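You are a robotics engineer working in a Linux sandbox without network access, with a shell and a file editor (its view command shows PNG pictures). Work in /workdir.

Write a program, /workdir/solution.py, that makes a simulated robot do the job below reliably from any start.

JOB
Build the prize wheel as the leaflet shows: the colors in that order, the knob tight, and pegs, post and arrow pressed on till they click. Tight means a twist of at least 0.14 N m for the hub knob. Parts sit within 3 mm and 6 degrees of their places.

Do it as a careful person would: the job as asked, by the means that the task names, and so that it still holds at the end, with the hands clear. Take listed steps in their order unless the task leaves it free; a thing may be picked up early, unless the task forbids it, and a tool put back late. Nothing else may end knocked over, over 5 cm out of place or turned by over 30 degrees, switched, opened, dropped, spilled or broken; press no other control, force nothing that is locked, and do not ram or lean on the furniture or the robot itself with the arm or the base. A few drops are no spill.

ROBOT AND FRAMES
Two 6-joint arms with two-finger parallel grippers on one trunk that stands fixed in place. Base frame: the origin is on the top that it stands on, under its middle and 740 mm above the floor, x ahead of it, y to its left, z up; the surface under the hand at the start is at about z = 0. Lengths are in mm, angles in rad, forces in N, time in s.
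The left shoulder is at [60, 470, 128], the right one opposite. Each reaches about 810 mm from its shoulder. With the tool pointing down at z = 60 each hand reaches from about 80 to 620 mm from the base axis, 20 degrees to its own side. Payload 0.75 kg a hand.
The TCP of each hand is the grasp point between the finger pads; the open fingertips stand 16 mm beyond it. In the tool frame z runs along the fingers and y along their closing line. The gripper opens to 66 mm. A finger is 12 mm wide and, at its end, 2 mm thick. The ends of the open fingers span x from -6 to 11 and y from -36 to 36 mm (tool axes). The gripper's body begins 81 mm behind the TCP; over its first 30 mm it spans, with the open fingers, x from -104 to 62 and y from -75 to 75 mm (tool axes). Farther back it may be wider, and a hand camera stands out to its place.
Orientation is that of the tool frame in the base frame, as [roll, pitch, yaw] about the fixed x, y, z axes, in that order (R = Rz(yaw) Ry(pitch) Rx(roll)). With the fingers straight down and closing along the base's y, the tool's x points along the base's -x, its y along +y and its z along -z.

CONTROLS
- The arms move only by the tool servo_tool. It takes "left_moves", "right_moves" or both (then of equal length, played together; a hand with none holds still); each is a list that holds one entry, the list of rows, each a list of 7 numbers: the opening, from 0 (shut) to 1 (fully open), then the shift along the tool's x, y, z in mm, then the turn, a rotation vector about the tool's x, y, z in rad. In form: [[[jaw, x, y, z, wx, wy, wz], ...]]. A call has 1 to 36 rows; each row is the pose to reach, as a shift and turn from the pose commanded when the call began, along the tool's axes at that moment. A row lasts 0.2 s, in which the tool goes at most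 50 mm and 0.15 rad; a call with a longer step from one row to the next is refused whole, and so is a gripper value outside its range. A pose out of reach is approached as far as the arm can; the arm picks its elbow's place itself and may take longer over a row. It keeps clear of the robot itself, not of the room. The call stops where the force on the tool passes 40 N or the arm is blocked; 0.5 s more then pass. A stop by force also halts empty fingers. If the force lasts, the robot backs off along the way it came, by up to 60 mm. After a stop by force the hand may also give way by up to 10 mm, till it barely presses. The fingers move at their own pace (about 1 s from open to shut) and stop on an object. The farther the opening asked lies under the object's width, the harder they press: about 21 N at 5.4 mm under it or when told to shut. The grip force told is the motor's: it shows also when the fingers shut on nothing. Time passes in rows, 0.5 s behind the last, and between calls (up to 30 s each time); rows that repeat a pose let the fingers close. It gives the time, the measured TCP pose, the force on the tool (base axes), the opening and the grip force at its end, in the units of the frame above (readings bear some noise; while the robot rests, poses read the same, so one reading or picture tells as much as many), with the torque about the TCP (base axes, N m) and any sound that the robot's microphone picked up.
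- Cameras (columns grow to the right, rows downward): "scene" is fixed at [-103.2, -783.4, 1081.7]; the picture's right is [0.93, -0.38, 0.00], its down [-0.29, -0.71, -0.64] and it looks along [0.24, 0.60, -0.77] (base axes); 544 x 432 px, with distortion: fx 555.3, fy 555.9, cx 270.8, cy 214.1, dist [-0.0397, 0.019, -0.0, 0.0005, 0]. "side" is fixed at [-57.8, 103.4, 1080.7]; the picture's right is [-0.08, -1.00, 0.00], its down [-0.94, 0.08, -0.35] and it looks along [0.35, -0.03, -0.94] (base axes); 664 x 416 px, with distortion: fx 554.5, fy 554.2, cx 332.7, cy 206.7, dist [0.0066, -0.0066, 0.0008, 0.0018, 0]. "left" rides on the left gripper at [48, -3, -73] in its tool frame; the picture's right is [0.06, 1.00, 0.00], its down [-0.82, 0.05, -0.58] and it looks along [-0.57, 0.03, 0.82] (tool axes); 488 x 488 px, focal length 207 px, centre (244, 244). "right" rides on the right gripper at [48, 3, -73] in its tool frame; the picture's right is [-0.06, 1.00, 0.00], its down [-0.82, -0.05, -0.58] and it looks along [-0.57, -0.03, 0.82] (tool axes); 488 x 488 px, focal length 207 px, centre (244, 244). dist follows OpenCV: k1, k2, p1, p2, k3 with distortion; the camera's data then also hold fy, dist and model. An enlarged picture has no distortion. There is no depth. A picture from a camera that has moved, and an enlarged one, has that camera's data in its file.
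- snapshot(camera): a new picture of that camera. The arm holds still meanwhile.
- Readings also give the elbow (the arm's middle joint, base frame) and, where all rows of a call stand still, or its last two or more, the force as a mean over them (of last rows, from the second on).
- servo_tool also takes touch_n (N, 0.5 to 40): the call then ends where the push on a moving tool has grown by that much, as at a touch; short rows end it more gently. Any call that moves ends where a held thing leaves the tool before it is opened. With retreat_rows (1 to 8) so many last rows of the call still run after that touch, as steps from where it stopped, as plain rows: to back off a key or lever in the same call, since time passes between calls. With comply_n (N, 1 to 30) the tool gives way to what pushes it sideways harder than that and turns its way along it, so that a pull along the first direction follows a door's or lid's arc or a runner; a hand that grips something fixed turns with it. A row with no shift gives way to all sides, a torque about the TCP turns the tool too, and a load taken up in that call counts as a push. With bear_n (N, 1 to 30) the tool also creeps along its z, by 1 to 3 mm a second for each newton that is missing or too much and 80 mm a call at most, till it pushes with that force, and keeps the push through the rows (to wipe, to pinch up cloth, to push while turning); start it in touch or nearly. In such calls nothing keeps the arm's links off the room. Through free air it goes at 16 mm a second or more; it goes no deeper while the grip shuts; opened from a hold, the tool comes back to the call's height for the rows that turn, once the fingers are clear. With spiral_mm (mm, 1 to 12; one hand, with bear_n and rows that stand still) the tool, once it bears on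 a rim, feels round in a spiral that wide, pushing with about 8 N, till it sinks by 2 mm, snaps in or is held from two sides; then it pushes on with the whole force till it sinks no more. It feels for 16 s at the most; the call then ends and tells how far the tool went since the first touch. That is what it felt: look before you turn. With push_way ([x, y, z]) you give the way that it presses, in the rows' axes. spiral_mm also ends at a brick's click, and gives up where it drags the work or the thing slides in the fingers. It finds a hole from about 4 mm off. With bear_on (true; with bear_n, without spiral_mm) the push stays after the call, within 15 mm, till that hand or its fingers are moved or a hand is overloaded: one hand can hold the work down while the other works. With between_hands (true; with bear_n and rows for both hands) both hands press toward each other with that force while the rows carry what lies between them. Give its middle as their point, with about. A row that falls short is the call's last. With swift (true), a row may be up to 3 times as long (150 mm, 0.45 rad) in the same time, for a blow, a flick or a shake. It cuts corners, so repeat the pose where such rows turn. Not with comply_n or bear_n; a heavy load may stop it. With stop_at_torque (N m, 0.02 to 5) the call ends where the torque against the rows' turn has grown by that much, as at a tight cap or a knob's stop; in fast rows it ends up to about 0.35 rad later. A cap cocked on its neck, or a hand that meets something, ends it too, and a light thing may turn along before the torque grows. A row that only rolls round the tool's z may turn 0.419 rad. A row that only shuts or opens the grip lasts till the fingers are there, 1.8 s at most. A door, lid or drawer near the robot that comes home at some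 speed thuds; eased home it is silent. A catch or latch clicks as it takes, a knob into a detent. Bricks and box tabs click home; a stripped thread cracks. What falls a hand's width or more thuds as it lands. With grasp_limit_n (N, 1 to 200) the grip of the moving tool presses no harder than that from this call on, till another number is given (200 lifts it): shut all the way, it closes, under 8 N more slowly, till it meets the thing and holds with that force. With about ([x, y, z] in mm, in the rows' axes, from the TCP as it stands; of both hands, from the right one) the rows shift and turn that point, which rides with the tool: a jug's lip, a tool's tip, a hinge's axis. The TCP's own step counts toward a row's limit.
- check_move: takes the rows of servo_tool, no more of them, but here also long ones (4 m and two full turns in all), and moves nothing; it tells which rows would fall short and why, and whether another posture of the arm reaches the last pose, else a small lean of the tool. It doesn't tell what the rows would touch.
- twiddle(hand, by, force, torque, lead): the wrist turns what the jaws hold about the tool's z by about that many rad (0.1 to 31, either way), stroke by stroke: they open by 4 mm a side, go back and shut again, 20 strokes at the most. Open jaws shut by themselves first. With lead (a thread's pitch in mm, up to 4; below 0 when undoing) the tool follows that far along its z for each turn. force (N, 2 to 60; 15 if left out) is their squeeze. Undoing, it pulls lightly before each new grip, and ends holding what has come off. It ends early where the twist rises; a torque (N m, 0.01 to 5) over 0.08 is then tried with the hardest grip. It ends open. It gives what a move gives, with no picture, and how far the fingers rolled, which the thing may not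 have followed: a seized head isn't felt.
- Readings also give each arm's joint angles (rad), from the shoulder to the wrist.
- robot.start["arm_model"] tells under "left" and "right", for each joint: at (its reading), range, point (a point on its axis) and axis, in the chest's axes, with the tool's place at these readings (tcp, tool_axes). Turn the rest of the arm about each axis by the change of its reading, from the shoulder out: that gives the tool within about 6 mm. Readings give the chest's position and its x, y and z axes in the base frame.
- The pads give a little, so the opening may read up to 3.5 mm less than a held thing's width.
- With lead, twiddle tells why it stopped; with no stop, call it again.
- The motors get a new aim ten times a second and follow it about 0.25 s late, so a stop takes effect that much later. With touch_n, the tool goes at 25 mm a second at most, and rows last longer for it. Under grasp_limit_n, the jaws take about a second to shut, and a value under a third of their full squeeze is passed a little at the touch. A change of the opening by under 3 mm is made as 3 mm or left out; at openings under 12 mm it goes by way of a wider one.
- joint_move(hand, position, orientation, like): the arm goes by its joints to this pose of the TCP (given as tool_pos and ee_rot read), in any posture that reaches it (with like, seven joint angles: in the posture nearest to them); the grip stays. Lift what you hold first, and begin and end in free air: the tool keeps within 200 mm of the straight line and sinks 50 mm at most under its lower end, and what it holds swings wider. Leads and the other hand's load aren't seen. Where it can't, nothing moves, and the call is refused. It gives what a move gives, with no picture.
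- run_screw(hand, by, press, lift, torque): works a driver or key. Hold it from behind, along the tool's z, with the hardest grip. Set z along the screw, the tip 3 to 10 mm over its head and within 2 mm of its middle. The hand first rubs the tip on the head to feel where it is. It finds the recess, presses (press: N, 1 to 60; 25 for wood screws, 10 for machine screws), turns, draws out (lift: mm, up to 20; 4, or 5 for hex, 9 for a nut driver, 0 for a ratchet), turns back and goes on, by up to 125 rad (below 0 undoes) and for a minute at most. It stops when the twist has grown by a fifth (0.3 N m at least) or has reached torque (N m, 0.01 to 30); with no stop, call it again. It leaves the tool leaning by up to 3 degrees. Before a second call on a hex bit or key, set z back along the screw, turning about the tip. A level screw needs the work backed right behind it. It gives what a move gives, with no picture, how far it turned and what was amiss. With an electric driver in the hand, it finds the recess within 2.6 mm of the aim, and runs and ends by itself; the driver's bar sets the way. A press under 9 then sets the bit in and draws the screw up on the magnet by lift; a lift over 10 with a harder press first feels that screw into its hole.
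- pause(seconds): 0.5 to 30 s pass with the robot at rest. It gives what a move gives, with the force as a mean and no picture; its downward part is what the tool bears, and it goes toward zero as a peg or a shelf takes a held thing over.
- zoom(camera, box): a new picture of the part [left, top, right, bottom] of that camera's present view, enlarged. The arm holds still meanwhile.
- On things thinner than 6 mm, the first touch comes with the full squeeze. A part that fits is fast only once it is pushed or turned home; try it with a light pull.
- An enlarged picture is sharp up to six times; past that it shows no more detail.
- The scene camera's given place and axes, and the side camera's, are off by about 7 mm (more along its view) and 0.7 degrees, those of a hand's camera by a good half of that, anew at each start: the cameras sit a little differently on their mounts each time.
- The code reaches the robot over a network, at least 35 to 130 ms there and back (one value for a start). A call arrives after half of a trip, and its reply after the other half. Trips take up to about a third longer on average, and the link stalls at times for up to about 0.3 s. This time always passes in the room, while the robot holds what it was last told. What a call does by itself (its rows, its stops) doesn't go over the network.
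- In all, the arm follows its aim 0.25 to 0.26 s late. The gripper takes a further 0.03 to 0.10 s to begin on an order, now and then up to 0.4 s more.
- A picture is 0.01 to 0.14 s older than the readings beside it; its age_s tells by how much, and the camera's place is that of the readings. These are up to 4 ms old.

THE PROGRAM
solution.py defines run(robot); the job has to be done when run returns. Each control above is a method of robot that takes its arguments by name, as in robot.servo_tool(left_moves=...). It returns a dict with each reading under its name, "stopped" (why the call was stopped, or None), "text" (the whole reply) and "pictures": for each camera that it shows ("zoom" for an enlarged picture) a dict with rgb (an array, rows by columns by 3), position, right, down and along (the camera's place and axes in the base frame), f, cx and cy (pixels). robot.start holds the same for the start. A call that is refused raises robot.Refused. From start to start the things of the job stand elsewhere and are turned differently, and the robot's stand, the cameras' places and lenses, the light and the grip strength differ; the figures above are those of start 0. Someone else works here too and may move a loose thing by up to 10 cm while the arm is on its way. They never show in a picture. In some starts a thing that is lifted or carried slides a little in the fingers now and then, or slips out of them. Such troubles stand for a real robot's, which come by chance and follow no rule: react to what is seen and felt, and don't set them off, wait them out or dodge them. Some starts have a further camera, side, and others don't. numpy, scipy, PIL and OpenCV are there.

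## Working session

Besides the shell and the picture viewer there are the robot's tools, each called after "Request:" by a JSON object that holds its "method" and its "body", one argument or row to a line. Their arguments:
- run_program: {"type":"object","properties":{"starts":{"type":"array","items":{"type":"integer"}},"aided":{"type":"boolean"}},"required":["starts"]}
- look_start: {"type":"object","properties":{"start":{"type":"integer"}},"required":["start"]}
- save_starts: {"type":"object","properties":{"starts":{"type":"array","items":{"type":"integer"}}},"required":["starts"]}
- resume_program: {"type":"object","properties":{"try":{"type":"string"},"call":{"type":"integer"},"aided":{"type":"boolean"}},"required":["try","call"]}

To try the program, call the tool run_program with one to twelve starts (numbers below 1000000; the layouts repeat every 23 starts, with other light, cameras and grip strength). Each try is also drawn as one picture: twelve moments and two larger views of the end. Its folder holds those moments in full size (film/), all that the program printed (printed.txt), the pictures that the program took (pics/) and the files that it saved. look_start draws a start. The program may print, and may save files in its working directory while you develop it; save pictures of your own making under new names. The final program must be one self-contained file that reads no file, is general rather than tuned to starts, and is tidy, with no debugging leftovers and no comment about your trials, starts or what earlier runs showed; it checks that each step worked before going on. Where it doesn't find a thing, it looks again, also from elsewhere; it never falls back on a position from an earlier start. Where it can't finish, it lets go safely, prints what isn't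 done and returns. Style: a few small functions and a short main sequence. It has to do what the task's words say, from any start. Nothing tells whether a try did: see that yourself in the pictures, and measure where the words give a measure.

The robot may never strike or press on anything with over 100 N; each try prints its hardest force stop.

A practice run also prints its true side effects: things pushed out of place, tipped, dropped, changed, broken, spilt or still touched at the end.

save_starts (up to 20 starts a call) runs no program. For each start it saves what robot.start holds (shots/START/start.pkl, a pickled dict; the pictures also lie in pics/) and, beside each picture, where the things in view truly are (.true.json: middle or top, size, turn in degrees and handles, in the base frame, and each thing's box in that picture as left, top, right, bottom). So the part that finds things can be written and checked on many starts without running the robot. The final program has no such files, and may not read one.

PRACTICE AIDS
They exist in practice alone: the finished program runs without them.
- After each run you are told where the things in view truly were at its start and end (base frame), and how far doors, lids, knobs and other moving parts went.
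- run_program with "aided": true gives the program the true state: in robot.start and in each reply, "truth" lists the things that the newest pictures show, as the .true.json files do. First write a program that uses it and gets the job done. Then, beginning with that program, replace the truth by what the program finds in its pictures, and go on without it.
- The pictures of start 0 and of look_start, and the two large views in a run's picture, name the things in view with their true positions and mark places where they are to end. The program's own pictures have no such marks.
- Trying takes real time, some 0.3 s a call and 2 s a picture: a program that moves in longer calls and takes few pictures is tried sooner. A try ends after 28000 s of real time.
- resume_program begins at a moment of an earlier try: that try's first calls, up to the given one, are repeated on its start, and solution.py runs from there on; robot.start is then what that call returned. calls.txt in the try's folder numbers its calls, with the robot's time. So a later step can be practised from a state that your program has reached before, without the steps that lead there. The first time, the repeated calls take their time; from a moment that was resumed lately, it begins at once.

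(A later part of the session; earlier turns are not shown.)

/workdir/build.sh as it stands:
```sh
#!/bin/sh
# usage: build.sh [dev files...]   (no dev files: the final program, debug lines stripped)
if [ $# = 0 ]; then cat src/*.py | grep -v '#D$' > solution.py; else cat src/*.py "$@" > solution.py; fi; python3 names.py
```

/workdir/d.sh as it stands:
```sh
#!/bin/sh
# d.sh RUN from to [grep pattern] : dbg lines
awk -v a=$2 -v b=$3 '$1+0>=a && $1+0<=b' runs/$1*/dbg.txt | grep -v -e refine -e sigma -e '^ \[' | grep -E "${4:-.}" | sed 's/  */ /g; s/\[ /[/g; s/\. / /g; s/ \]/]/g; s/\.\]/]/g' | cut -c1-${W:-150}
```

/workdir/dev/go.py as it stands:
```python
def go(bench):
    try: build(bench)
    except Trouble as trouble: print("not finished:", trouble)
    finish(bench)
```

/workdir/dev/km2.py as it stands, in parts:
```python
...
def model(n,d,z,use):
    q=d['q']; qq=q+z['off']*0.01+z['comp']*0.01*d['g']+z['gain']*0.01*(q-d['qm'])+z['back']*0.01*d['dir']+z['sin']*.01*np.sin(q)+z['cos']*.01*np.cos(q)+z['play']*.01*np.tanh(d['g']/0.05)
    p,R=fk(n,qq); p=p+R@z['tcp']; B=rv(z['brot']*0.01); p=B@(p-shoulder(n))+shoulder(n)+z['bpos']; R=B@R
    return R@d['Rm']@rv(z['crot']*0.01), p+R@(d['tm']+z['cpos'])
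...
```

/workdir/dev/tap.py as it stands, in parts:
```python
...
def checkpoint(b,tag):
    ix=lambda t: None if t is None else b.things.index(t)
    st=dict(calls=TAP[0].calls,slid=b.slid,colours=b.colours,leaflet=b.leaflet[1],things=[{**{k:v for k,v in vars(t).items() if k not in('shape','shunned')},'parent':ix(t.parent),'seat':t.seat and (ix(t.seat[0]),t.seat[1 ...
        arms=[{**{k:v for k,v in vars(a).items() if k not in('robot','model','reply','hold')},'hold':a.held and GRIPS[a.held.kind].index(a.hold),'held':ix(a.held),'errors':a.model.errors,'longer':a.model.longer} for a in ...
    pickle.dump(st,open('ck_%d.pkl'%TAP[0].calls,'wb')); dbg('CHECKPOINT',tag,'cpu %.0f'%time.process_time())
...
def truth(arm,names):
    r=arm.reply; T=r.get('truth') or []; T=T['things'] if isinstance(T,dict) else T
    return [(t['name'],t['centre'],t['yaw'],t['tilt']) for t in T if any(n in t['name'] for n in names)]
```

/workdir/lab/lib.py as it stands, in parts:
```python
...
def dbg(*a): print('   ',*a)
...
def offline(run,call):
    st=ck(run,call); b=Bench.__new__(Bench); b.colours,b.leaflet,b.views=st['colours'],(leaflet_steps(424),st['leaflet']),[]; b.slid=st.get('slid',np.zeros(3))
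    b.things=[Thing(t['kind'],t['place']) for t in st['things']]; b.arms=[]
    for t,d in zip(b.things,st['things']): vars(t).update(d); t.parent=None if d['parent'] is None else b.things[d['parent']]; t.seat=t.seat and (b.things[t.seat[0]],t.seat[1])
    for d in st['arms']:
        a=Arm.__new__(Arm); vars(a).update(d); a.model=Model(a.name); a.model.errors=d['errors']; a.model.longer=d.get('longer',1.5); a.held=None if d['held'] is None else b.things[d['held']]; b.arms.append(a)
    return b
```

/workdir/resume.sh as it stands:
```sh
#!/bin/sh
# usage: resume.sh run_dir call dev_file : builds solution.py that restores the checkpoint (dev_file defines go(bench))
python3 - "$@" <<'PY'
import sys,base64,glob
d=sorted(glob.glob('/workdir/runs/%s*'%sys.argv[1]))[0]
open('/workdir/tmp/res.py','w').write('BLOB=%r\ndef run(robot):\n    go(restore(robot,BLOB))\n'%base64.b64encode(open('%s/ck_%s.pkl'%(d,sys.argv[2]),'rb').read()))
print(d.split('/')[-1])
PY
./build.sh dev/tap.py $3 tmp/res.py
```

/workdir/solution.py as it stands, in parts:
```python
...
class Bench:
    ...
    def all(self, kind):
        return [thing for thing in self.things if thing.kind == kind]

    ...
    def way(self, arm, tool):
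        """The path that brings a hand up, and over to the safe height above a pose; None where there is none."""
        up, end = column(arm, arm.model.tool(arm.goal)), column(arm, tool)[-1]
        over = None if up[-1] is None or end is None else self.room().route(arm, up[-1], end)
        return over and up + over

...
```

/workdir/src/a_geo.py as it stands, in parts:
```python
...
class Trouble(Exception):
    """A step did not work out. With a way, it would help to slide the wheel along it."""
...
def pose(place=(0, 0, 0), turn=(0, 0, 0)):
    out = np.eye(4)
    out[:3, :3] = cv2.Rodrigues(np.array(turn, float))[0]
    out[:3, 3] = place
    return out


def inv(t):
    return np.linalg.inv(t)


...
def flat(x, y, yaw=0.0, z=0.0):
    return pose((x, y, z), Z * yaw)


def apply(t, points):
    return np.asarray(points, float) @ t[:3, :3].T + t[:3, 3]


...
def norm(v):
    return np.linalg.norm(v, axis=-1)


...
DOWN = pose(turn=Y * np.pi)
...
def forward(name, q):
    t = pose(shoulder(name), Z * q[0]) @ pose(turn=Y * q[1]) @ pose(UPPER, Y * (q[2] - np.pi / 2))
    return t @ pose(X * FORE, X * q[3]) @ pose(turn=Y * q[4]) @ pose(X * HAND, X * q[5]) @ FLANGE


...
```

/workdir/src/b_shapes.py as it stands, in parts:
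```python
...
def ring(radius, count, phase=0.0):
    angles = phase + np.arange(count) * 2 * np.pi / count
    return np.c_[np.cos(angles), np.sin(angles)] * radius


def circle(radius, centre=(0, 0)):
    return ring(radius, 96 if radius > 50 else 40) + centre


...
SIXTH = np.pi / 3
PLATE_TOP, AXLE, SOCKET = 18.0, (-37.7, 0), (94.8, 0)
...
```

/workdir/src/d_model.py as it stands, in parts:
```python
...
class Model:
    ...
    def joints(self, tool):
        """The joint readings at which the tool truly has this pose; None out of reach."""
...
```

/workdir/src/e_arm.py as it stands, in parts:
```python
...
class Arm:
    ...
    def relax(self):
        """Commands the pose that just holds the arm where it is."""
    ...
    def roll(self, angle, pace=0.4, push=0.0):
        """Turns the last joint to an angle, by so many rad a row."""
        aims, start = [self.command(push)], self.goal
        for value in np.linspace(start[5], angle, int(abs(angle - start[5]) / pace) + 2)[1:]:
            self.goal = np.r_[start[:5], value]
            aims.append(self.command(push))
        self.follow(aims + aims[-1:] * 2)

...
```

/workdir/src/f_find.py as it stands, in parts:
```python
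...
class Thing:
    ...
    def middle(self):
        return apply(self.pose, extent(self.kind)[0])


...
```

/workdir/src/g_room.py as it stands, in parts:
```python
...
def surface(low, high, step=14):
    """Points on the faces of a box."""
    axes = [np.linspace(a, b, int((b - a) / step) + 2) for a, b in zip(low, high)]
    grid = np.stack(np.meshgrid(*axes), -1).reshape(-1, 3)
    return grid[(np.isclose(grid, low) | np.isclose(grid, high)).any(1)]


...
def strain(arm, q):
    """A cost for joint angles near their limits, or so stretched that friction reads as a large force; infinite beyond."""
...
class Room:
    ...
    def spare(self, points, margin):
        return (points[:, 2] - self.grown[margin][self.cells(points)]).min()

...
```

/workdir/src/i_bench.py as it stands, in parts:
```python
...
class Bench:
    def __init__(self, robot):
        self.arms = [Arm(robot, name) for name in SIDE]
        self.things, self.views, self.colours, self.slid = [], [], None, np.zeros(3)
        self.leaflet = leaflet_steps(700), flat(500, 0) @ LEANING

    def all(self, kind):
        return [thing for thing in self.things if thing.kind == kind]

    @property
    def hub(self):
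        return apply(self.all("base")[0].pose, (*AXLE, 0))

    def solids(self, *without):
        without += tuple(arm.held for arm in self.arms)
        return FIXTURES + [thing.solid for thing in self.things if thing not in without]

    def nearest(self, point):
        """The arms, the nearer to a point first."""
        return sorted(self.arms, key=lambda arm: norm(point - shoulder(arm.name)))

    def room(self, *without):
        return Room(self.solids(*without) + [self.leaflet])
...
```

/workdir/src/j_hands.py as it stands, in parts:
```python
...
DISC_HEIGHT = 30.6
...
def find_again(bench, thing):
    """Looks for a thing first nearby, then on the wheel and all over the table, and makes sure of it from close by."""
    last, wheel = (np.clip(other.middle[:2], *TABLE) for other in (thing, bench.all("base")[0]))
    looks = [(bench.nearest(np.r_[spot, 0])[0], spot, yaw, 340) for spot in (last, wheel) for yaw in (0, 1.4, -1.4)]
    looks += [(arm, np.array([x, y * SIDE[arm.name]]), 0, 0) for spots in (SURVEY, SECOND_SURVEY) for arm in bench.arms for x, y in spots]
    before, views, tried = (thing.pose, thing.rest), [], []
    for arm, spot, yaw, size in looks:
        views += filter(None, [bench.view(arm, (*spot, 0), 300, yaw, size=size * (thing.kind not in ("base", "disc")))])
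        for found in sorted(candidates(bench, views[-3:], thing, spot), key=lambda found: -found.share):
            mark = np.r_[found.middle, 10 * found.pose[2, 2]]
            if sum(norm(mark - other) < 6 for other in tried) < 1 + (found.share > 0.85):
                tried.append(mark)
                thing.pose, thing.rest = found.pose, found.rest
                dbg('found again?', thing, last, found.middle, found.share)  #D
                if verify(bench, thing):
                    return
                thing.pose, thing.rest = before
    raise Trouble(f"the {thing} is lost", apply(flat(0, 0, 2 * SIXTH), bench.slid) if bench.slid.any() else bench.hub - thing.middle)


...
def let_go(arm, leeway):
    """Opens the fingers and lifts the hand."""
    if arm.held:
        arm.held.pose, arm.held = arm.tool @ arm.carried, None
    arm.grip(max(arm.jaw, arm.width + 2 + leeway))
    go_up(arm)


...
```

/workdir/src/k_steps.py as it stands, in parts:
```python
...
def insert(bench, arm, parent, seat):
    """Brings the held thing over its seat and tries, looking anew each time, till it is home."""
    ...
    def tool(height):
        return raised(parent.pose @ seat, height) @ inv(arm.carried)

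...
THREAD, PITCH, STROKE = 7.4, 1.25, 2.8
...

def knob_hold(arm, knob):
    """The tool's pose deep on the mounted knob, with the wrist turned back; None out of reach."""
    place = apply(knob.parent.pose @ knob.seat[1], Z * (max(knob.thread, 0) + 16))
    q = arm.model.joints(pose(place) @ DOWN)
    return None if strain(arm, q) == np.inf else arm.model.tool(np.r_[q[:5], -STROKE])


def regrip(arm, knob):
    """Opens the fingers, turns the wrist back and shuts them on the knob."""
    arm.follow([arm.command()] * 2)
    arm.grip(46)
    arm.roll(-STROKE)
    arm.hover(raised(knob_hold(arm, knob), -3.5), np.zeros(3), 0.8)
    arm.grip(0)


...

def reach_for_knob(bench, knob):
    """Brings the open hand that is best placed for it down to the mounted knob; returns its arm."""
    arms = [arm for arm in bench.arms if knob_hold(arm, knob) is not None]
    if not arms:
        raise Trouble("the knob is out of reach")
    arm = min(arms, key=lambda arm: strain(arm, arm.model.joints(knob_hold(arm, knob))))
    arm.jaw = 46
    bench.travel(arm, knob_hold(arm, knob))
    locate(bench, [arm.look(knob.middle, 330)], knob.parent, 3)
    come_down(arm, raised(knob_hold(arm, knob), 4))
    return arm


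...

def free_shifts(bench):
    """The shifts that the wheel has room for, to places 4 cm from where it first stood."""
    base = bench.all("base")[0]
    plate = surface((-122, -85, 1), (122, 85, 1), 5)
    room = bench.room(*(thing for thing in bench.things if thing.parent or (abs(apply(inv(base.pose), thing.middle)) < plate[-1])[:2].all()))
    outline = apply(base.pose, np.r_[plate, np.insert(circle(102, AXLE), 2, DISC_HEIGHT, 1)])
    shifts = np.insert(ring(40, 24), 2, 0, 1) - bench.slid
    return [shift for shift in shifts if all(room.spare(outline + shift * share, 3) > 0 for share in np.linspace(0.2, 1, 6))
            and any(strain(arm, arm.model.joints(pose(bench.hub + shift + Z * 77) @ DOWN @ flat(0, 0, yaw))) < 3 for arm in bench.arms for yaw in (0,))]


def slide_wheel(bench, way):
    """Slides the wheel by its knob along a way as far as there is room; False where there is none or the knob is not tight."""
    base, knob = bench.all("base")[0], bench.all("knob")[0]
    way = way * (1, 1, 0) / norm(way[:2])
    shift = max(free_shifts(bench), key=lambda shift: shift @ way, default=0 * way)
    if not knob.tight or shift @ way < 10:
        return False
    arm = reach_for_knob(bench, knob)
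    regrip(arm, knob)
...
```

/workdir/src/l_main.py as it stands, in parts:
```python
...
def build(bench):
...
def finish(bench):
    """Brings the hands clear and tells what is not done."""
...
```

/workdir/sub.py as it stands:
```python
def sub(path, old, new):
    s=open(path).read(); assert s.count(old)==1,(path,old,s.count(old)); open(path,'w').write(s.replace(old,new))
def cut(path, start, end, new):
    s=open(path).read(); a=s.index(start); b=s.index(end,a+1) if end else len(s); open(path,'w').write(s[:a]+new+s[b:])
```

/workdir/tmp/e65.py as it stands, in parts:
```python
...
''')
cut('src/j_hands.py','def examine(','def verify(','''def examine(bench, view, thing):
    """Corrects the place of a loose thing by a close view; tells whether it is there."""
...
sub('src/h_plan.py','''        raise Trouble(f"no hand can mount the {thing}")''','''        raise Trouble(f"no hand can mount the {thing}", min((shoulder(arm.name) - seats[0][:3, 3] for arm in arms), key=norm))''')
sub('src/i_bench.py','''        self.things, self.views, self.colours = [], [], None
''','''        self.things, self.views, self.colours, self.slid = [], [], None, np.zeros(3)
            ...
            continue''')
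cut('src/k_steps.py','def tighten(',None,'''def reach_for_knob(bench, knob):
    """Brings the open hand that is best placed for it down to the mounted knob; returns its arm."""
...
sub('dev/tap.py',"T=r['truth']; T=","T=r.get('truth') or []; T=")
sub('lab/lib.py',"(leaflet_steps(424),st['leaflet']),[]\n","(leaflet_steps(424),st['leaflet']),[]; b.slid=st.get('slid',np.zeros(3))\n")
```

```bash
cd /workdir && cat > tmp/e66.py <<'EOF'
from sub import *
cut('src/k_steps.py','def knob_hold(','def regrip(','''def knob_joints(arm, knob, shift=0):
    """The joint angles that put the fingers deep on the mounted knob, or on where a shift takes it; None out of reach."""
    return arm.model.joints(pose(apply(knob.parent.pose @ knob.seat[1], Z * (max(knob.thread, 0) + 16)) + shift) @ DOWN)


def knob_strain(arm, knob, shift):
    return max(strain(arm, knob_joints(arm, knob, step)) for step in (0, shift))


def knob_hold(arm, knob):
    """The tool's pose on the mounted knob, with the wrist turned back."""
    q = knob_joints(arm, knob)
    if strain(arm, q) == np.inf:
        raise Trouble("the knob is out of reach")
    return arm.model.tool(np.r_[q[:5], -STROKE])


''')
cut('src/k_steps.py','def reach_for_knob(','    arm.jaw = 46','''def reach_for_knob(bench, knob, shift=0):
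    """Brings an open hand down to the mounted knob, the one that is best placed there and after a shift; returns its arm."""
    arm = min(bench.arms, key=lambda arm: knob_strain(arm, knob, shift))
''')
cut('src/k_steps.py','def free_shifts(','    regrip(arm, knob)\n    start','''def free_shifts(bench):
    """The shifts that the wheel has room for, to places 4 cm from where it first stood."""
    base, corner = bench.all("base")[0], np.array([122, 85, 1])
    aboard = [thing for thing in bench.things if thing.parent or (abs(apply(inv(base.pose), thing.middle)) < corner)[:2].all()]
    outline = apply(base.pose, np.r_[surface(corner * (-1, -1, 1), corner, 5), np.insert(circle(102, AXLE), 2, DISC_HEIGHT, 1)])
    room, shifts = bench.room(*aboard), np.insert(ring(40, 24), 2, 0, 1) - bench.slid
    return [shift for shift in shifts if all(room.spare(outline + shift * share, 3) > 0 for share in np.linspace(0.2, 1, 6))]


def slide_wheel(bench, way):
    """Slides the wheel by its tight knob along a way, as far as there is room; tells whether it could."""
    base, knob = bench.all("base")[0], bench.all("knob")[0]
    shifts = [shift for shift in (free_shifts(bench) if knob.tight else ())
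              if shift @ way > 10 * norm(way[:2]) and min(knob_strain(arm, knob, 1.3 * shift) for arm in bench.arms) < np.inf]
    if not shifts:
        return False
    shift = max(shifts, key=lambda shift: shift @ way)
    arm = reach_for_knob(bench, knob, 1.3 * shift)
''')
EOF
PYTHONPATH=. python3 tmp/e66.py && sed -n '/screwing the knob/,$p' src/k_steps.py | tail -62; cd lab; cat > s6.py <<'EOF'
from lib import *
for run,c in (('046_start22',949),('046_start19',908)):
    b=offline(run,c); knob=b.all('knob')[0]
    print(b.hub, [(str(t),t.middle.round()) for t in b.things if not t.parent])
    for s in free_shifts(b): print(s[:2].round(), [round(knob_strain(a,knob,1.3*s),1) for a in b.arms])
EOF
python3 s6.py
```

```text
        slips += twist > 0.17
    return False


def reach_for_knob(bench, knob, shift=0):
    """Brings an open hand down to the mounted knob, the one that is best placed there and after a shift; returns its arm."""
    arm = min(bench.arms, key=lambda arm: knob_strain(arm, knob, shift))
    arm.jaw = 46
    bench.travel(arm, knob_hold(arm, knob))
    locate(bench, [arm.look(knob.middle, 330)], knob.parent, 3)
    come_down(arm, raised(knob_hold(arm, knob), 4))
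    return arm


def tighten(bench, knob):
    """Runs the knob down its thread, stroke by stroke, till it is tight and a look shows it down on the hub."""
    arm = reach_for_knob(bench, knob)
    for _ in range(14):
        regrip(arm, knob)
        if stroke(arm, knob):
            break
    else:
        raise Trouble("the knob does not get tight")
    arm.relax()
    let_go(arm, 10)
    knob.thread = 0
    confirm(bench, arm, knob)
    knob.tight = knob.thread == 0


def free_shifts(bench):
    """The shifts that the wheel has room for, to places 4 cm from where it first stood."""
    base, corner = bench.all("base")[0], np.array([122, 85, 1])
    aboard = [thing for thing in bench.things if thing.parent or (abs(apply(inv(base.pose), thing.middle)) < corner)[:2].all()]
    outline = apply(base.pose, np.r_[surface(corner * (-1, -1, 1), corner, 5), np.insert(circle(102, AXLE), 2, DISC_HEIGHT, 1)])
    room, shifts = bench.room(*aboard), np.insert(ring(40, 24), 2, 0, 1) - bench.slid
    return [shift for shift in shifts if all(room.spare(outline + shift * share, 3) > 0 for share in np.linspace(0.2, 1, 6))]


def slide_wheel(bench, way):
    """Slides the wheel by its tight knob along a way, as far as there is room; tells whether it could."""
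    base, knob = bench.all("base")[0], bench.all("knob")[0]
    shifts = [shift for shift in (free_shifts(bench) if knob.tight else ())
              if shift @ way > 10 * norm(way[:2]) and min(knob_strain(arm, knob, 1.3 * shift) for arm in bench.arms) < np.inf]
    if not shifts:
        return False
    shift = max(shifts, key=lambda shift: shift @ way)
    arm = reach_for_knob(bench, knob, 1.3 * shift)
    regrip(arm, knob)
    start = arm.tool[:3, 3]
    dbg('slide', arm.name, shift, truth(arm, ['base', 'knob']))  #D
    for _ in range(4):
        rest = (start + shift - arm.tool[:3, 3]) * (1, 1, 0)
        if norm(rest) > 4:
            arm.glide(pose(rest) @ arm.model.tool(arm.goal), 3)
        dbg('  slid', arm.tool[:3, 3] - start, arm.model.tool(arm.goal)[:3, 3] - start, arm.reply[arm.name + '_force'], arm.reply[arm.name + '_moment'], truth(arm, ['base', 'knob']))  #D
    arm.relax()
    shift = (arm.tool[:3, 3] - start) * (1, 1, 0)
    base.pose, bench.slid = pose(shift) @ base.pose, bench.slid + shift
    let_go(arm, 10)
    look_over(bench, [])
    return True
[304.144  66.493   1.062] [('base', array([301.,  29.,  39.])), ('arrow', array([444., 228.,   6.])), ('peg', array([339.,  -1.,  47.])), ('post', array([139., 286.,  32.]))]
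[40.  0.] [np.float64(0.1), inf]
[39. 10.] [np.float64(0.1), inf]
[35. 20.] [np.float64(0.1), inf]
[28. 28.] [np.float64(0.1), inf]
[20. 35.] [np.float64(0.1), inf]
[10. 39.] [np.float64(0.1), inf]
[ 0. 40.] [np.float64(0.1), inf]
[-10.  39.] [np.float64(0.1), inf]
[-20.  35.] [np.float64(0.1), inf]
[-28.  28.] [np.float64(0.1), inf]
[-35.  20.] [np.float64(0.1), inf]
[-39.  10.] [np.float64(0.1), inf]
[-40.   0.] [np.float64(0.1), inf]
[-39. -10.] [np.float64(0.1), inf]
[-35. -20.] [np.float64(0.1), inf]
[-28. -28.] [np.float64(0.1), inf]
[-20. -35.] [np.float64(0.1), inf]
[-10. -39.] [np.float64(0.1), inf]
[ -0. -40.] [np.float64(0.1), inf]
[ 10. -39.] [np.float64(0.1), inf]
[ 20. -35.] [np.float64(0.1), inf]
[ 28. -28.] [np.float64(0.1), inf]
[ 35. -20.] [np.float64(0.1), inf]
[ 39. -10.] [np.float64(0.1), inf]
[382.412 -33.174  -0.564] [('base', array([345., -34.,  37.])), ('arrow', array([220., 488.,   6.])), ('peg', array([ -37., -243.,    6.])), ('post', array([ 95., 201.,  31.]))]
[35. 20.] [inf, inf]
[28. 28.] [inf, inf]
[20. 35.] [inf, inf]
[10. 39.] [inf, inf]
[ 0. 40.] [inf, np.float64(4.0)]
[-10.  39.] [inf, np.float64(2.2)]
[-20.  35.] [inf, np.float64(0.8)]
[-28.  28.] [inf, np.float64(0.1)]
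[-35.  20.] [inf, np.float64(0.1)]
[-39.  10.] [inf, np.float64(0.1)]
[-40.   0.] [inf, np.float64(0.1)]
[-39. -10.] [inf, np.float64(0.1)]
[-35. -20.] [inf, np.float64(0.1)]
[-28. -28.] [inf, np.float64(0.1)]
[-20. -35.] [inf, np.float64(0.1)]
[-10. -39.] [inf, np.float64(0.1)]
[ -0. -40.] [inf, np.float64(0.1)]
[ 10. -39.] [inf, np.float64(0.1)]
[ 20. -35.] [inf, np.float64(0.1)]
[ 28. -28.] [inf, np.float64(0.1)]
```

```bash
cd /workdir && ./resume.sh 046_start22 808 dev/go.py && sed -n '800,812p' runs/046_start22/calls.txt | cut -c1-150; cat runs/046_start22/printed.txt | head -20
```

```text
046_start22
800 1382.1 s servo_tool
801 1385.5 s servo_tool
802 1385.6 s zoom
803 1387.9 s servo_tool
804 1388.9 s servo_tool
805 1390.9 s servo_tool
806 1392.3 s servo_tool
807 1396.5 s servo_tool
808 1397.3 s joint_move
809 1398.1 s joint_move
810 1400.4 s servo_tool
811 1401.8 s servo_tool
812 1402.5 s joint_move
trouble with the bearing: the left arm stopped in row 8 (left hand): the held thing left the tool; the commanded pose is now the measured one
trouble with the peg: the right arm stopped in row 17 (right hand): the held thing left the tool; the commanded pose is now the measured one
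trouble with the peg: there is no room for the peg
trouble with the peg: there is no room for the peg
trouble with the peg: there is no room for the peg
trouble with the peg: there is no room for the peg
trouble with the peg: there is no room for the peg
trouble with the peg: there is no room for the peg
trouble with the peg: no hand can reach the peg
not done: 1 x peg
not done: 1 x post
not done: 1 x arrow
```

Request:
{"method": "resume_program", "body": {
  "try": "046_start22",
  "call": 808,
  "aided": true
}}

```text
start 22: the program ran to its end; ended at 2394 s after 437 calls; force stops 0; side effects: none; picture: runs/047_start22/film.png
truly, at the start (base frame, mm): wheel base middle [300.0, 26.0, 37.0], turned -94.0 degrees; thrust bearing middle [157.0, 75.0, 6.0], turned 108.0 degrees; prize wheel disc middle [392.0, 419.0, 15.0], turned 108.0 degrees; red wedge middle [369.0, -313.0, 7.0], turned 93.0 degrees; blue wedge middle [401.0, -194.0, 7.0], turned 26.0 degrees; yellow wedge middle [81.0, -123.0, 7.0], turned 13.0 degrees; purple wedge middle [564.0, -224.0, 7.0], turned -107.0 degrees; orange wedge middle [248.0, -193.0, 7.0], turned 136.0 degrees; green wedge middle [132.0, -242.0, 7.0], turned -43.0 degrees; wheel peg middle [485.0, 105.0, 7.0], turned 104.0 degrees; wheel peg middle [488.0, -156.0, 7.0], turned -175.0 degrees; wheel peg middle [358.0, 220.0, 7.0], turned 74.0 degrees; wheel peg middle [104.0, 6.0, 7.0], turned 95.0 degrees; wheel peg middle [421.0, -116.0, 7.0], turned -115.0 degrees; wheel peg middle [449.0, 140.0, 7.0], turned 51.0 degrees; hub knob middle [275.0, 231.0, 11.0], turned -133.0 degrees
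truly, at the end (base frame, mm): wheel base middle [281.0, 61.0, 37.0], turned -94.0 degrees; thrust bearing middle [283.0, 98.0, 24.0], turned 129.0 degrees; prize wheel disc middle [283.0, 98.0, 45.0], turned 82.0 degrees; red wedge middle [224.0, 107.0, 44.0], turned -99.0 degrees; blue wedge middle [246.0, 51.0, 44.0], turned -38.0 degrees; yellow wedge middle [305.0, 43.0, 44.0], turned 22.0 degrees; purple wedge middle [342.0, 89.0, 44.0], turned 81.0 degrees; orange wedge middle [320.0, 145.0, 44.0], turned 142.0 degrees; green wedge middle [261.0, 153.0, 44.0], turned -158.0 degrees; wheel peg middle [209.0, 156.0, 53.0], turned 172.0 degrees; wheel peg middle [270.0, 5.0, 53.0], turned -67.0 degrees; wheel peg middle [196.0, 63.0, 53.0], turned -140.0 degrees; wheel peg middle [370.0, 133.0, 53.0], turned 16.0 degrees; wheel peg middle [357.0, 40.0, 53.0], turned -36.0 degrees; wheel peg middle [296.0, 191.0, 53.0], turned 50.0 degrees; hub knob middle [283.0, 98.0, 72.0], turned -154.0 degrees
trouble with the peg: the peg is lost
```

```bash
cd /workdir && W=260 ./d.sh 047_start22 808 1300 'slid|TROUBLE|FURTHER|found|locate|CHECK|drag|examine' | head -90
```

```text
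 810 examine peg 0 0.0 [1.96 3.36 0.16 -0 0 -0.01]
 812 found again? peg [422.61 -112.98] [399.05 20.53 6.5] 0.78
 815 examine peg 24 0.92 [-3.43 -20.6 -0.02 -0 -0 2.82]
 825 found again? peg [422.61 -112.98] [377.72 175.97 29.44] 0.88
 827 examine peg 5 0.06 [-3.56 -0.69 0.2 0.02 0.01 -0]
 827 found again? peg [422.61 -112.98] [367.87 187.7 28.29] 0.86
 829 examine peg 3 0.02 [5.49 0.32 -0.58 0 0.02 0.05]
 829 found again? peg [422.61 -112.98] [395.87 16.61 24.77] 0.72
 831 examine peg 5 1.0 [-9.07 -0.8 -0.43 0.01 -0.03 0.02]
 831 found again? peg [422.61 -112.98] [399.38 106.76 29.91] 0.7
 833 examine peg 36 0.95 [-4.02 0.01 -0.04 0.05 0.06 -0.02]
 843 found again? peg [422.61 -112.98] [599.74 313.28 6.42] 0.82
 845 examine peg 53 0.59 [1.25 -0.48 0.18 0 -0 0.06]
 847 found again? peg [422.61 -112.98] [397.04 49.15 6.51] 0.93
 849 examine peg 0 0.0 [-1.14 0.39 -0.01 0 0 0]
 849 found again? peg [422.61 -112.98] [398.91 22.8 11] 0.78
 851 examine peg 6 1.0 [-1.29 0.82 -0 -0 -0 -0.01]
 853 found again? peg [422.61 -112.98] [325.1 14.55 61.29] 0.96
 855 examine peg 37 0.63 [4.18 5.52 -0.15 0.05 0.02 0.01]
 855 found again? peg [422.61 -112.98] [322.69 30.54 61.92] 0.92
 857 examine peg 35 0.61 [3.41 -4.64 -0.72 -0.03 0.03 -0.16]
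 857 found again? peg [422.61 -112.98] [400.42 100.06 27.86] 0.85
 859 examine peg 35 0.92 [-2.07 0.27 0.15 0.13 0.03 0.04]
 859 found again? peg [422.61 -112.98] [393.88 106.6 6.5] 0.83
 861 examine peg 26 0.9 [4.54 -2.44 0 0 0 0.36]
 861 found again? peg [422.61 -112.98] [330.04 -12.27 51.62] 0.81
 864 examine peg 39 0.74 [-0.32 2.94 0.69 0.14 0.05 -0.02]
 864 found again? peg [422.61 -112.98] [326.48 17.76 58.82] 0.81
 867 examine peg 84 0.69 [6 -0.22 -2.15 -0.23 -0.05 -0.03]
 867 found again? peg [422.61 -112.98] [345.9 168.11 49.9] 0.73
 869 examine peg 33 0.41 [0.94 -1.01 -0.02 -0.1 0.06 0]
 871 found again? peg [422.61 -112.98] [329.57 -17.76 45.32] 0.76
 874 examine peg 55 0.85 [3.82 -9.82 0.27 0.11 -0.33 3.11]
 888 found again? peg [422.61 -112.98] [399.25 23.5 6.46] 0.92
 891 examine peg 5 0.83 [-2.82 -3.03 0.04 -0 0 0.03]
 894 found again? peg [422.61 -112.98] [323.1 5.41 62.78] 0.9
 897 examine peg 39 0.57 [8.08 -2.3 -0.28 0.04 0 0.11]
 897 found again? peg [422.61 -112.98] [362.91 108.26 57.38] 0.86
 899 examine peg 55 0.43 [8.2 5.22 -0.38 0.04 0.06 -0.2]
 899 found again? peg [422.61 -112.98] [325.9 15.38 51.95] 0.74
 901 examine peg 52 0.65 [2.53 7.12 -0.58 0.09 -0.18 -0.13]
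 901 found again? peg [422.61 -112.98] [346.9 174.76 47.37] 0.73
 903 examine peg 50 0.45 [3.66 -1.62 0.96 -0.12 0.05 -0.18]
 915 found again? peg [422.61 -112.98] [489.06 109.95 6.51] 0.87
 917 examine peg 75 0.96 [-3.97 -1.47 -0.33 0 0 -0.18]
 923 found again? peg [422.61 -112.98] [395.34 104.9 6.51] 0.89
 925 examine peg 26 0.87 [3.17 -1.45 0 -0 -0 0.3]
 925 found again? peg [422.61 -112.98] [349.58 153.29 6.5] 0.8
 927 examine peg 24 0.73 [-1.7 0.31 0.01 0 -0 -0.22]
 927 found again? peg [422.61 -112.98] [364.41 151.91 24.76] 0.76
 929 examine peg 31 0.86 [-8.41 -1.87 -0.05 -0.01 -0.03 0.01]
 929 found again? peg [422.61 -112.98] [395.82 113.52 10.99] 0.71
 931 examine peg 35 0.9 [-0.84 -0.18 0.02 0 -0 0.06]
 933 found again? peg [422.61 -112.98] [347.65 159.65 11] 0.77
 935 examine peg 15 0.79 [-2.86 -8.07 0 -0 0 0.02]
 946 found again? peg [422.61 -112.98] [634.37 -97.83 6.52] 0.76
 948 examine peg 6 0.07 [-2.28 -1.98 -0.01 0 0 -0.02]
 952 found again? peg [422.61 -112.98] [609.98 -102.95 6.3] 0.74
 954 examine peg 25 0.27 [-10.91 3.75 0.21 -0 0 0.26]
 956 found again? peg [422.61 -112.98] [335.41 4.8 61.84] 0.79
 959 examine peg 46 0.77 [2.26 6.26 0.17 0.05 -0 0.04]
 959 found again? peg [422.61 -112.98] [332.6 13.58 56.56] 0.78
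 961 examine peg 54 0.6 [-19.4 -6.65 -3.1 0.03 0.04 3.1]
 961 found again? peg [422.61 -112.98] [334.1 91.35 59.65] 0.72
 963 examine peg 40 0.36 [2.09 4.5 0.29 0.01 0 0.06]
 963 found again? peg [422.61 -112.98] [363.88 -4.15 25.65] 0.71
 966 examine peg 70 1.0 [11.78 -16.08 -0.01 -0.02 0.03 -3.12]
 972 TROUBLE the peg is lost
 972 CHECKPOINT trouble cpu 73
 997 locate disc 1804 0.71 [-0.08 0.89 1.33 -0 -0 -0.02]
 997 locate base 442 0.84 [0.11 -0.16 -0.87 -0.01 -0 -0]
 997 locate disc 1858 0.73 [0.22 0.4 1.14 -0.01 -0 -0]
1001 locate disc 230 0.87 [-0.6 0.14 1.1 -0.01 -0 0]
1007 slide left [-20 34.64 0] [('wheel base', [300.0, 26.0, 37.0], -94.0, 0), ('hub knob', [303.0, 64.0, 72.0], -155.0, 0)]
1008 slid [-17.33 30.7 -0.39] [-19.89 35.28 2.03] [15.6, -27.0, -6.1] [0.33, 0.22, 0.19] [('wheel base', [283.0, 56.0, 37.0], -94.0, 0), ('hub knob', [286.0, 94.0, 72.0], -154.0, 0)]
1009 slid [-19.72 34.81 -0.3] [-22.57 39.22 2.03] [16.1, -27.2, -5.2] [0.28, 0.32, 0.11] [('wheel base', [281.0, 61.0, 37.0], -94.0, 0), ('hub knob', [283.0, 98.0, 72.0], -154.0, 0)]
1009 slid [-19.72 34.81 -0.3] [-22.57 39.22 2.03] [16.1, -27.2, -5.2] [0.28, 0.32, 0.11] [('wheel base', [281.0, 61.0, 37.0], -94.0, 0), ('hub knob', [283.0, 98.0, 72.0], -154.0, 0)]
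1009 slid [-19.72 34.81 -0.3] [-22.57 39.22 2.03] [16.1, -27.2, -5.2] [0.28, 0.32, 0.11] [('wheel base', [281.0, 61.0, 37.0], -94.0, 0), ('hub knob', [283.0, 98.0, 72.0], -154.0, 0)]
1025 locate disc 2005 0.79 [0.68 -0.97 0.79 -0 -0 -0]
1025 locate base 425 0.84 [0.08 0.09 -0.41 -0 0 0.02]
1025 locate disc 2022 0.79 [0.49 -0.11 0.8 -0 -0 -0.02]
1029 examine peg 0 0.0 [-5.71 6.78 -0 0 0 -0.03]
1039 found again? peg [330 -240] [400.36 21.89 6.5] 0.83
1041 examine peg 118 0.87 [-3.11 0.06 -0.5 -0 0 0.18]
1043 examine peg 103 1.0 [-0.3 0.07 0.03 0 0 0]
1046 examine peg 104 1.0 [-0.39 0.2 0.72 -0 -0 -0]
1055 locate disc 223 0.86 [-1.82 -0.15 1 -0 -0 -0]
1058 locate disc 323 0.83 [0.16 0.01 1.03 -0 0 -0]
1078 CHECKPOINT peg cpu 152
1082 examine peg 89 0.96 [-0.94 1.09 -0.36 0 -0 0.01]
```

View /workdir/runs/047_start22/film.png

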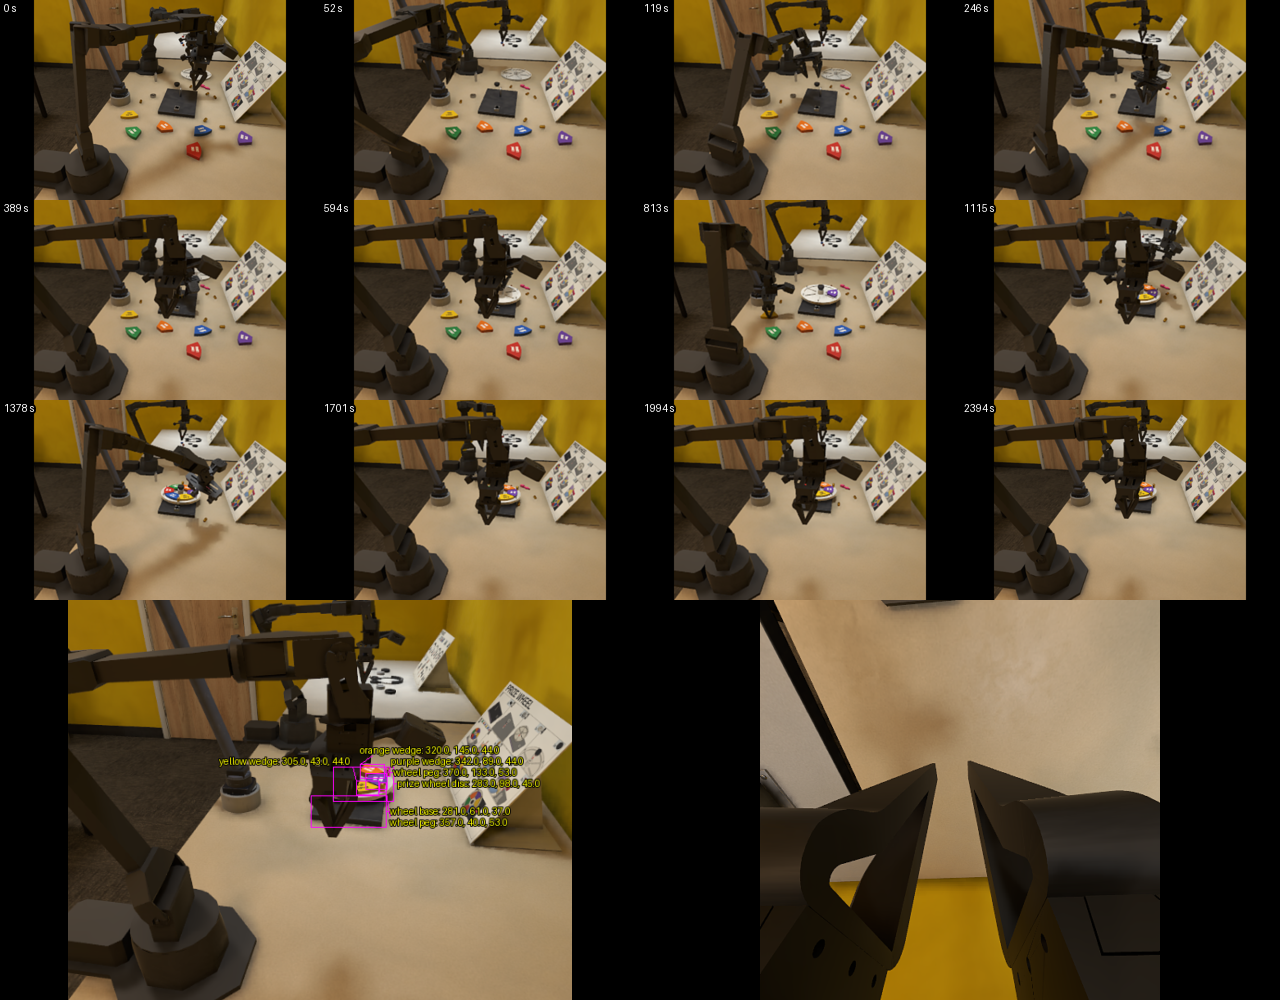

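```bash
cd /workdir && cat > tmp/e67.py <<'EOF'
from sub import *
sub('src/i_bench.py','''self.things, self.views, self.colours, self.slid = [], [], None, np.zeros(3)''','''self.things, self.views, self.colours, self.home = [], [], None, None''')
sub('src/i_bench.py','''    def solids(self, *without):''','''    @property
    def slid(self):
        """How far the wheel is from where it stood when its knob was tightened."""
        return np.zeros(3) if self.home is None else (self.hub - self.home) * (1, 1, 0)

    def solids(self, *without):''')
sub('src/j_hands.py','''    raise Trouble(f"the {thing} is lost", apply(flat(0, 0, 2 * SIXTH), bench.slid) if bench.slid.any() else bench.hub - thing.middle)''',
'''    uncover = apply(flat(0, 0, 2 * SIXTH), bench.slid) if norm(bench.slid) > 20 else bench.hub - thing.middle
    raise Trouble(f"the {thing} is lost", uncover)''')
sub('src/k_steps.py','''    knob.tight = knob.thread == 0
''','''    knob.tight, bench.home = knob.thread == 0, bench.hub
''')
sub('src/k_steps.py','''    shift = (arm.tool[:3, 3] - start) * (1, 1, 0)
    base.pose, bench.slid = pose(shift) @ base.pose, bench.slid + shift
''','''    base.pose = pose((arm.tool[:3, 3] - start) * (1, 1, 0)) @ base.pose
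''')
sub('src/k_steps.py','to places 4 cm from where it first stood','to places 4 cm from its home')
sub('dev/tap.py',"b.slid=st.get('slid',np.zeros(3))","b.home=st.get('home')")
sub('dev/tap.py',"slid=b.slid,","home=b.home,")
sub('dev/tap.py',"b.arms.append(a)\n    return b","b.arms.append(a)\n    if b.home is None and b.all('knob')[0].tight: b.home=b.hub\n    return b")
sub('lab/lib.py',"b.slid=st.get('slid',np.zeros(3))","b.home=st.get('home')")
EOF
PYTHONPATH=. python3 tmp/e67.py
cat > dev/slides.py <<'EOF'
def go(bench):
    try:
        build(bench)
        for k in range(3):
            dbg('SLIDE TEST',slide_wheel(bench,apply(flat(0,0,2*SIXTH),bench.slid) if norm(bench.slid)>20 else X))
        knob=bench.all('knob')[0]; arm=reach_for_knob(bench,knob); regrip(arm,knob)
        for k in range(12):
            arm.roll(arm.goal[5]+0.012,0.3,push=7); dbg('twist',-forward(arm.name, arm.q)[:3, 2] @ arm.reply[arm.name + "_moment"],arm.q[5],truth(arm,['knob','base']))
            if -forward(arm.name, arm.q)[:3, 2] @ arm.reply[arm.name + "_moment"]>0.31: break
        arm.relax(); let_go(arm,10)
    except Trouble as trouble: print("not finished:", trouble)
    finish(bench)
EOF
grep -n "CHECKPOINT\|TROUBLE" runs/046_start19/dbg.txt | tail -12; ./resume.sh 046_start19 908 dev/slides.py
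```

```text
283: 700 CHECKPOINT peg cpu 174
301: 744 CHECKPOINT peg cpu 180
319: 778 CHECKPOINT peg cpu 182
338: 816 CHECKPOINT peg cpu 184
347: 838 CHECKPOINT peg cpu 189
367: 868 CHECKPOINT peg cpu 192
368: 908 TROUBLE no hand can mount the peg
369: 908 CHECKPOINT trouble cpu 192
382: 988 CHECKPOINT peg cpu 200
400:1019 CHECKPOINT peg cpu 203
420:1051 CHECKPOINT post cpu 205
439:1097 CHECKPOINT arrow cpu 207
046_start19
```

Request:
{"method": "resume_program", "body": {
  "try": "046_start19",
  "call": 908,
  "aided": true
}}

```text
start 19: the program ran to its end; ended at 2204 s after 280 calls; force stops 3, the hardest at 40 N; side effects: pw knob is still touched; picture: runs/048_start19/film.png
truly, at the start (base frame, mm): wheel base middle [344.0, -30.0, 37.0], turned -178.0 degrees; thrust bearing middle [341.0, 486.0, 6.0], turned -79.0 degrees; prize wheel disc middle [352.0, 277.0, 15.0], turned -84.0 degrees; red wedge middle [167.0, -348.0, 7.0], turned -150.0 degrees; blue wedge middle [357.0, -184.0, 7.0], turned -163.0 degrees; yellow wedge middle [95.0, -112.0, 7.0], turned -115.0 degrees; purple wedge middle [507.0, -201.0, 7.0], turned 49.0 degrees; orange wedge middle [5.0, -108.0, 7.0], turned -84.0 degrees; green wedge middle [215.0, -220.0, 7.0], turned -108.0 degrees; wheel peg middle [9.0, 316.0, 7.0], turned 48.0 degrees; wheel peg middle [181.0, 153.0, 7.0], turned 83.0 degrees; wheel peg middle [418.0, 97.0, 7.0], turned 53.0 degrees; wheel peg middle [177.0, -28.0, 7.0], turned 102.0 degrees; wheel peg middle [219.0, 102.0, 7.0], turned -2.0 degrees; wheel peg middle [-36.0, -242.0, 7.0], turned -130.0 degrees; hub knob middle [159.0, 204.0, 11.0], turned 31.0 degrees
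truly, at the end (base frame, mm): wheel base middle [373.0, -62.0, 37.0], turned 176.0 degrees; thrust bearing middle [411.0, -64.0, 24.0], turned 175.0 degrees; prize wheel disc middle [411.0, -64.0, 45.0], turned -66.0 degrees; red wedge middle [417.0, -4.0, 44.0], turned 174.0 degrees; blue wedge middle [363.0, -29.0, 44.0], turned -126.0 degrees; yellow wedge middle [356.0, -88.0, 44.0], turned -66.0 degrees; purple wedge middle [404.0, -123.0, 44.0], turned -6.0 degrees; orange wedge middle [458.0, -98.0, 44.0], turned 54.0 degrees; green wedge middle [465.0, -39.0, 44.0], turned 114.0 degrees; wheel peg middle [466.0, 12.0, 53.0], turned 98.0 degrees; wheel peg middle [317.0, -54.0, 53.0], turned 173.0 degrees; wheel peg middle [372.0, 22.0, 53.0], turned 93.0 degrees; wheel peg middle [449.0, -150.0, 53.0], turned -68.0 degrees; wheel peg middle [356.0, -140.0, 53.0], turned -116.0 degrees; wheel peg middle [504.0, -73.0, 53.0], turned -79.0 degrees; hub knob middle [411.0, -64.0, 72.0], turned 12.0 degrees
trouble with the peg: no hand can mount the peg
and then: the right arm stopped in row 5 (right hand): the force on the tool passed its limit at 40 N (the readings are from after the stop); the commanded pose is now the measured one
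not finished: the right arm stopped in row 11 (right hand): the force on the tool passed its limit at 40 N (the readings are from after the stop); the commanded pose is now the measured one
the right arm stopped in row 4 (right hand): the force on the tool passed its limit at 40 N (the readings are from after the stop); the commanded pose is now the measured one
```

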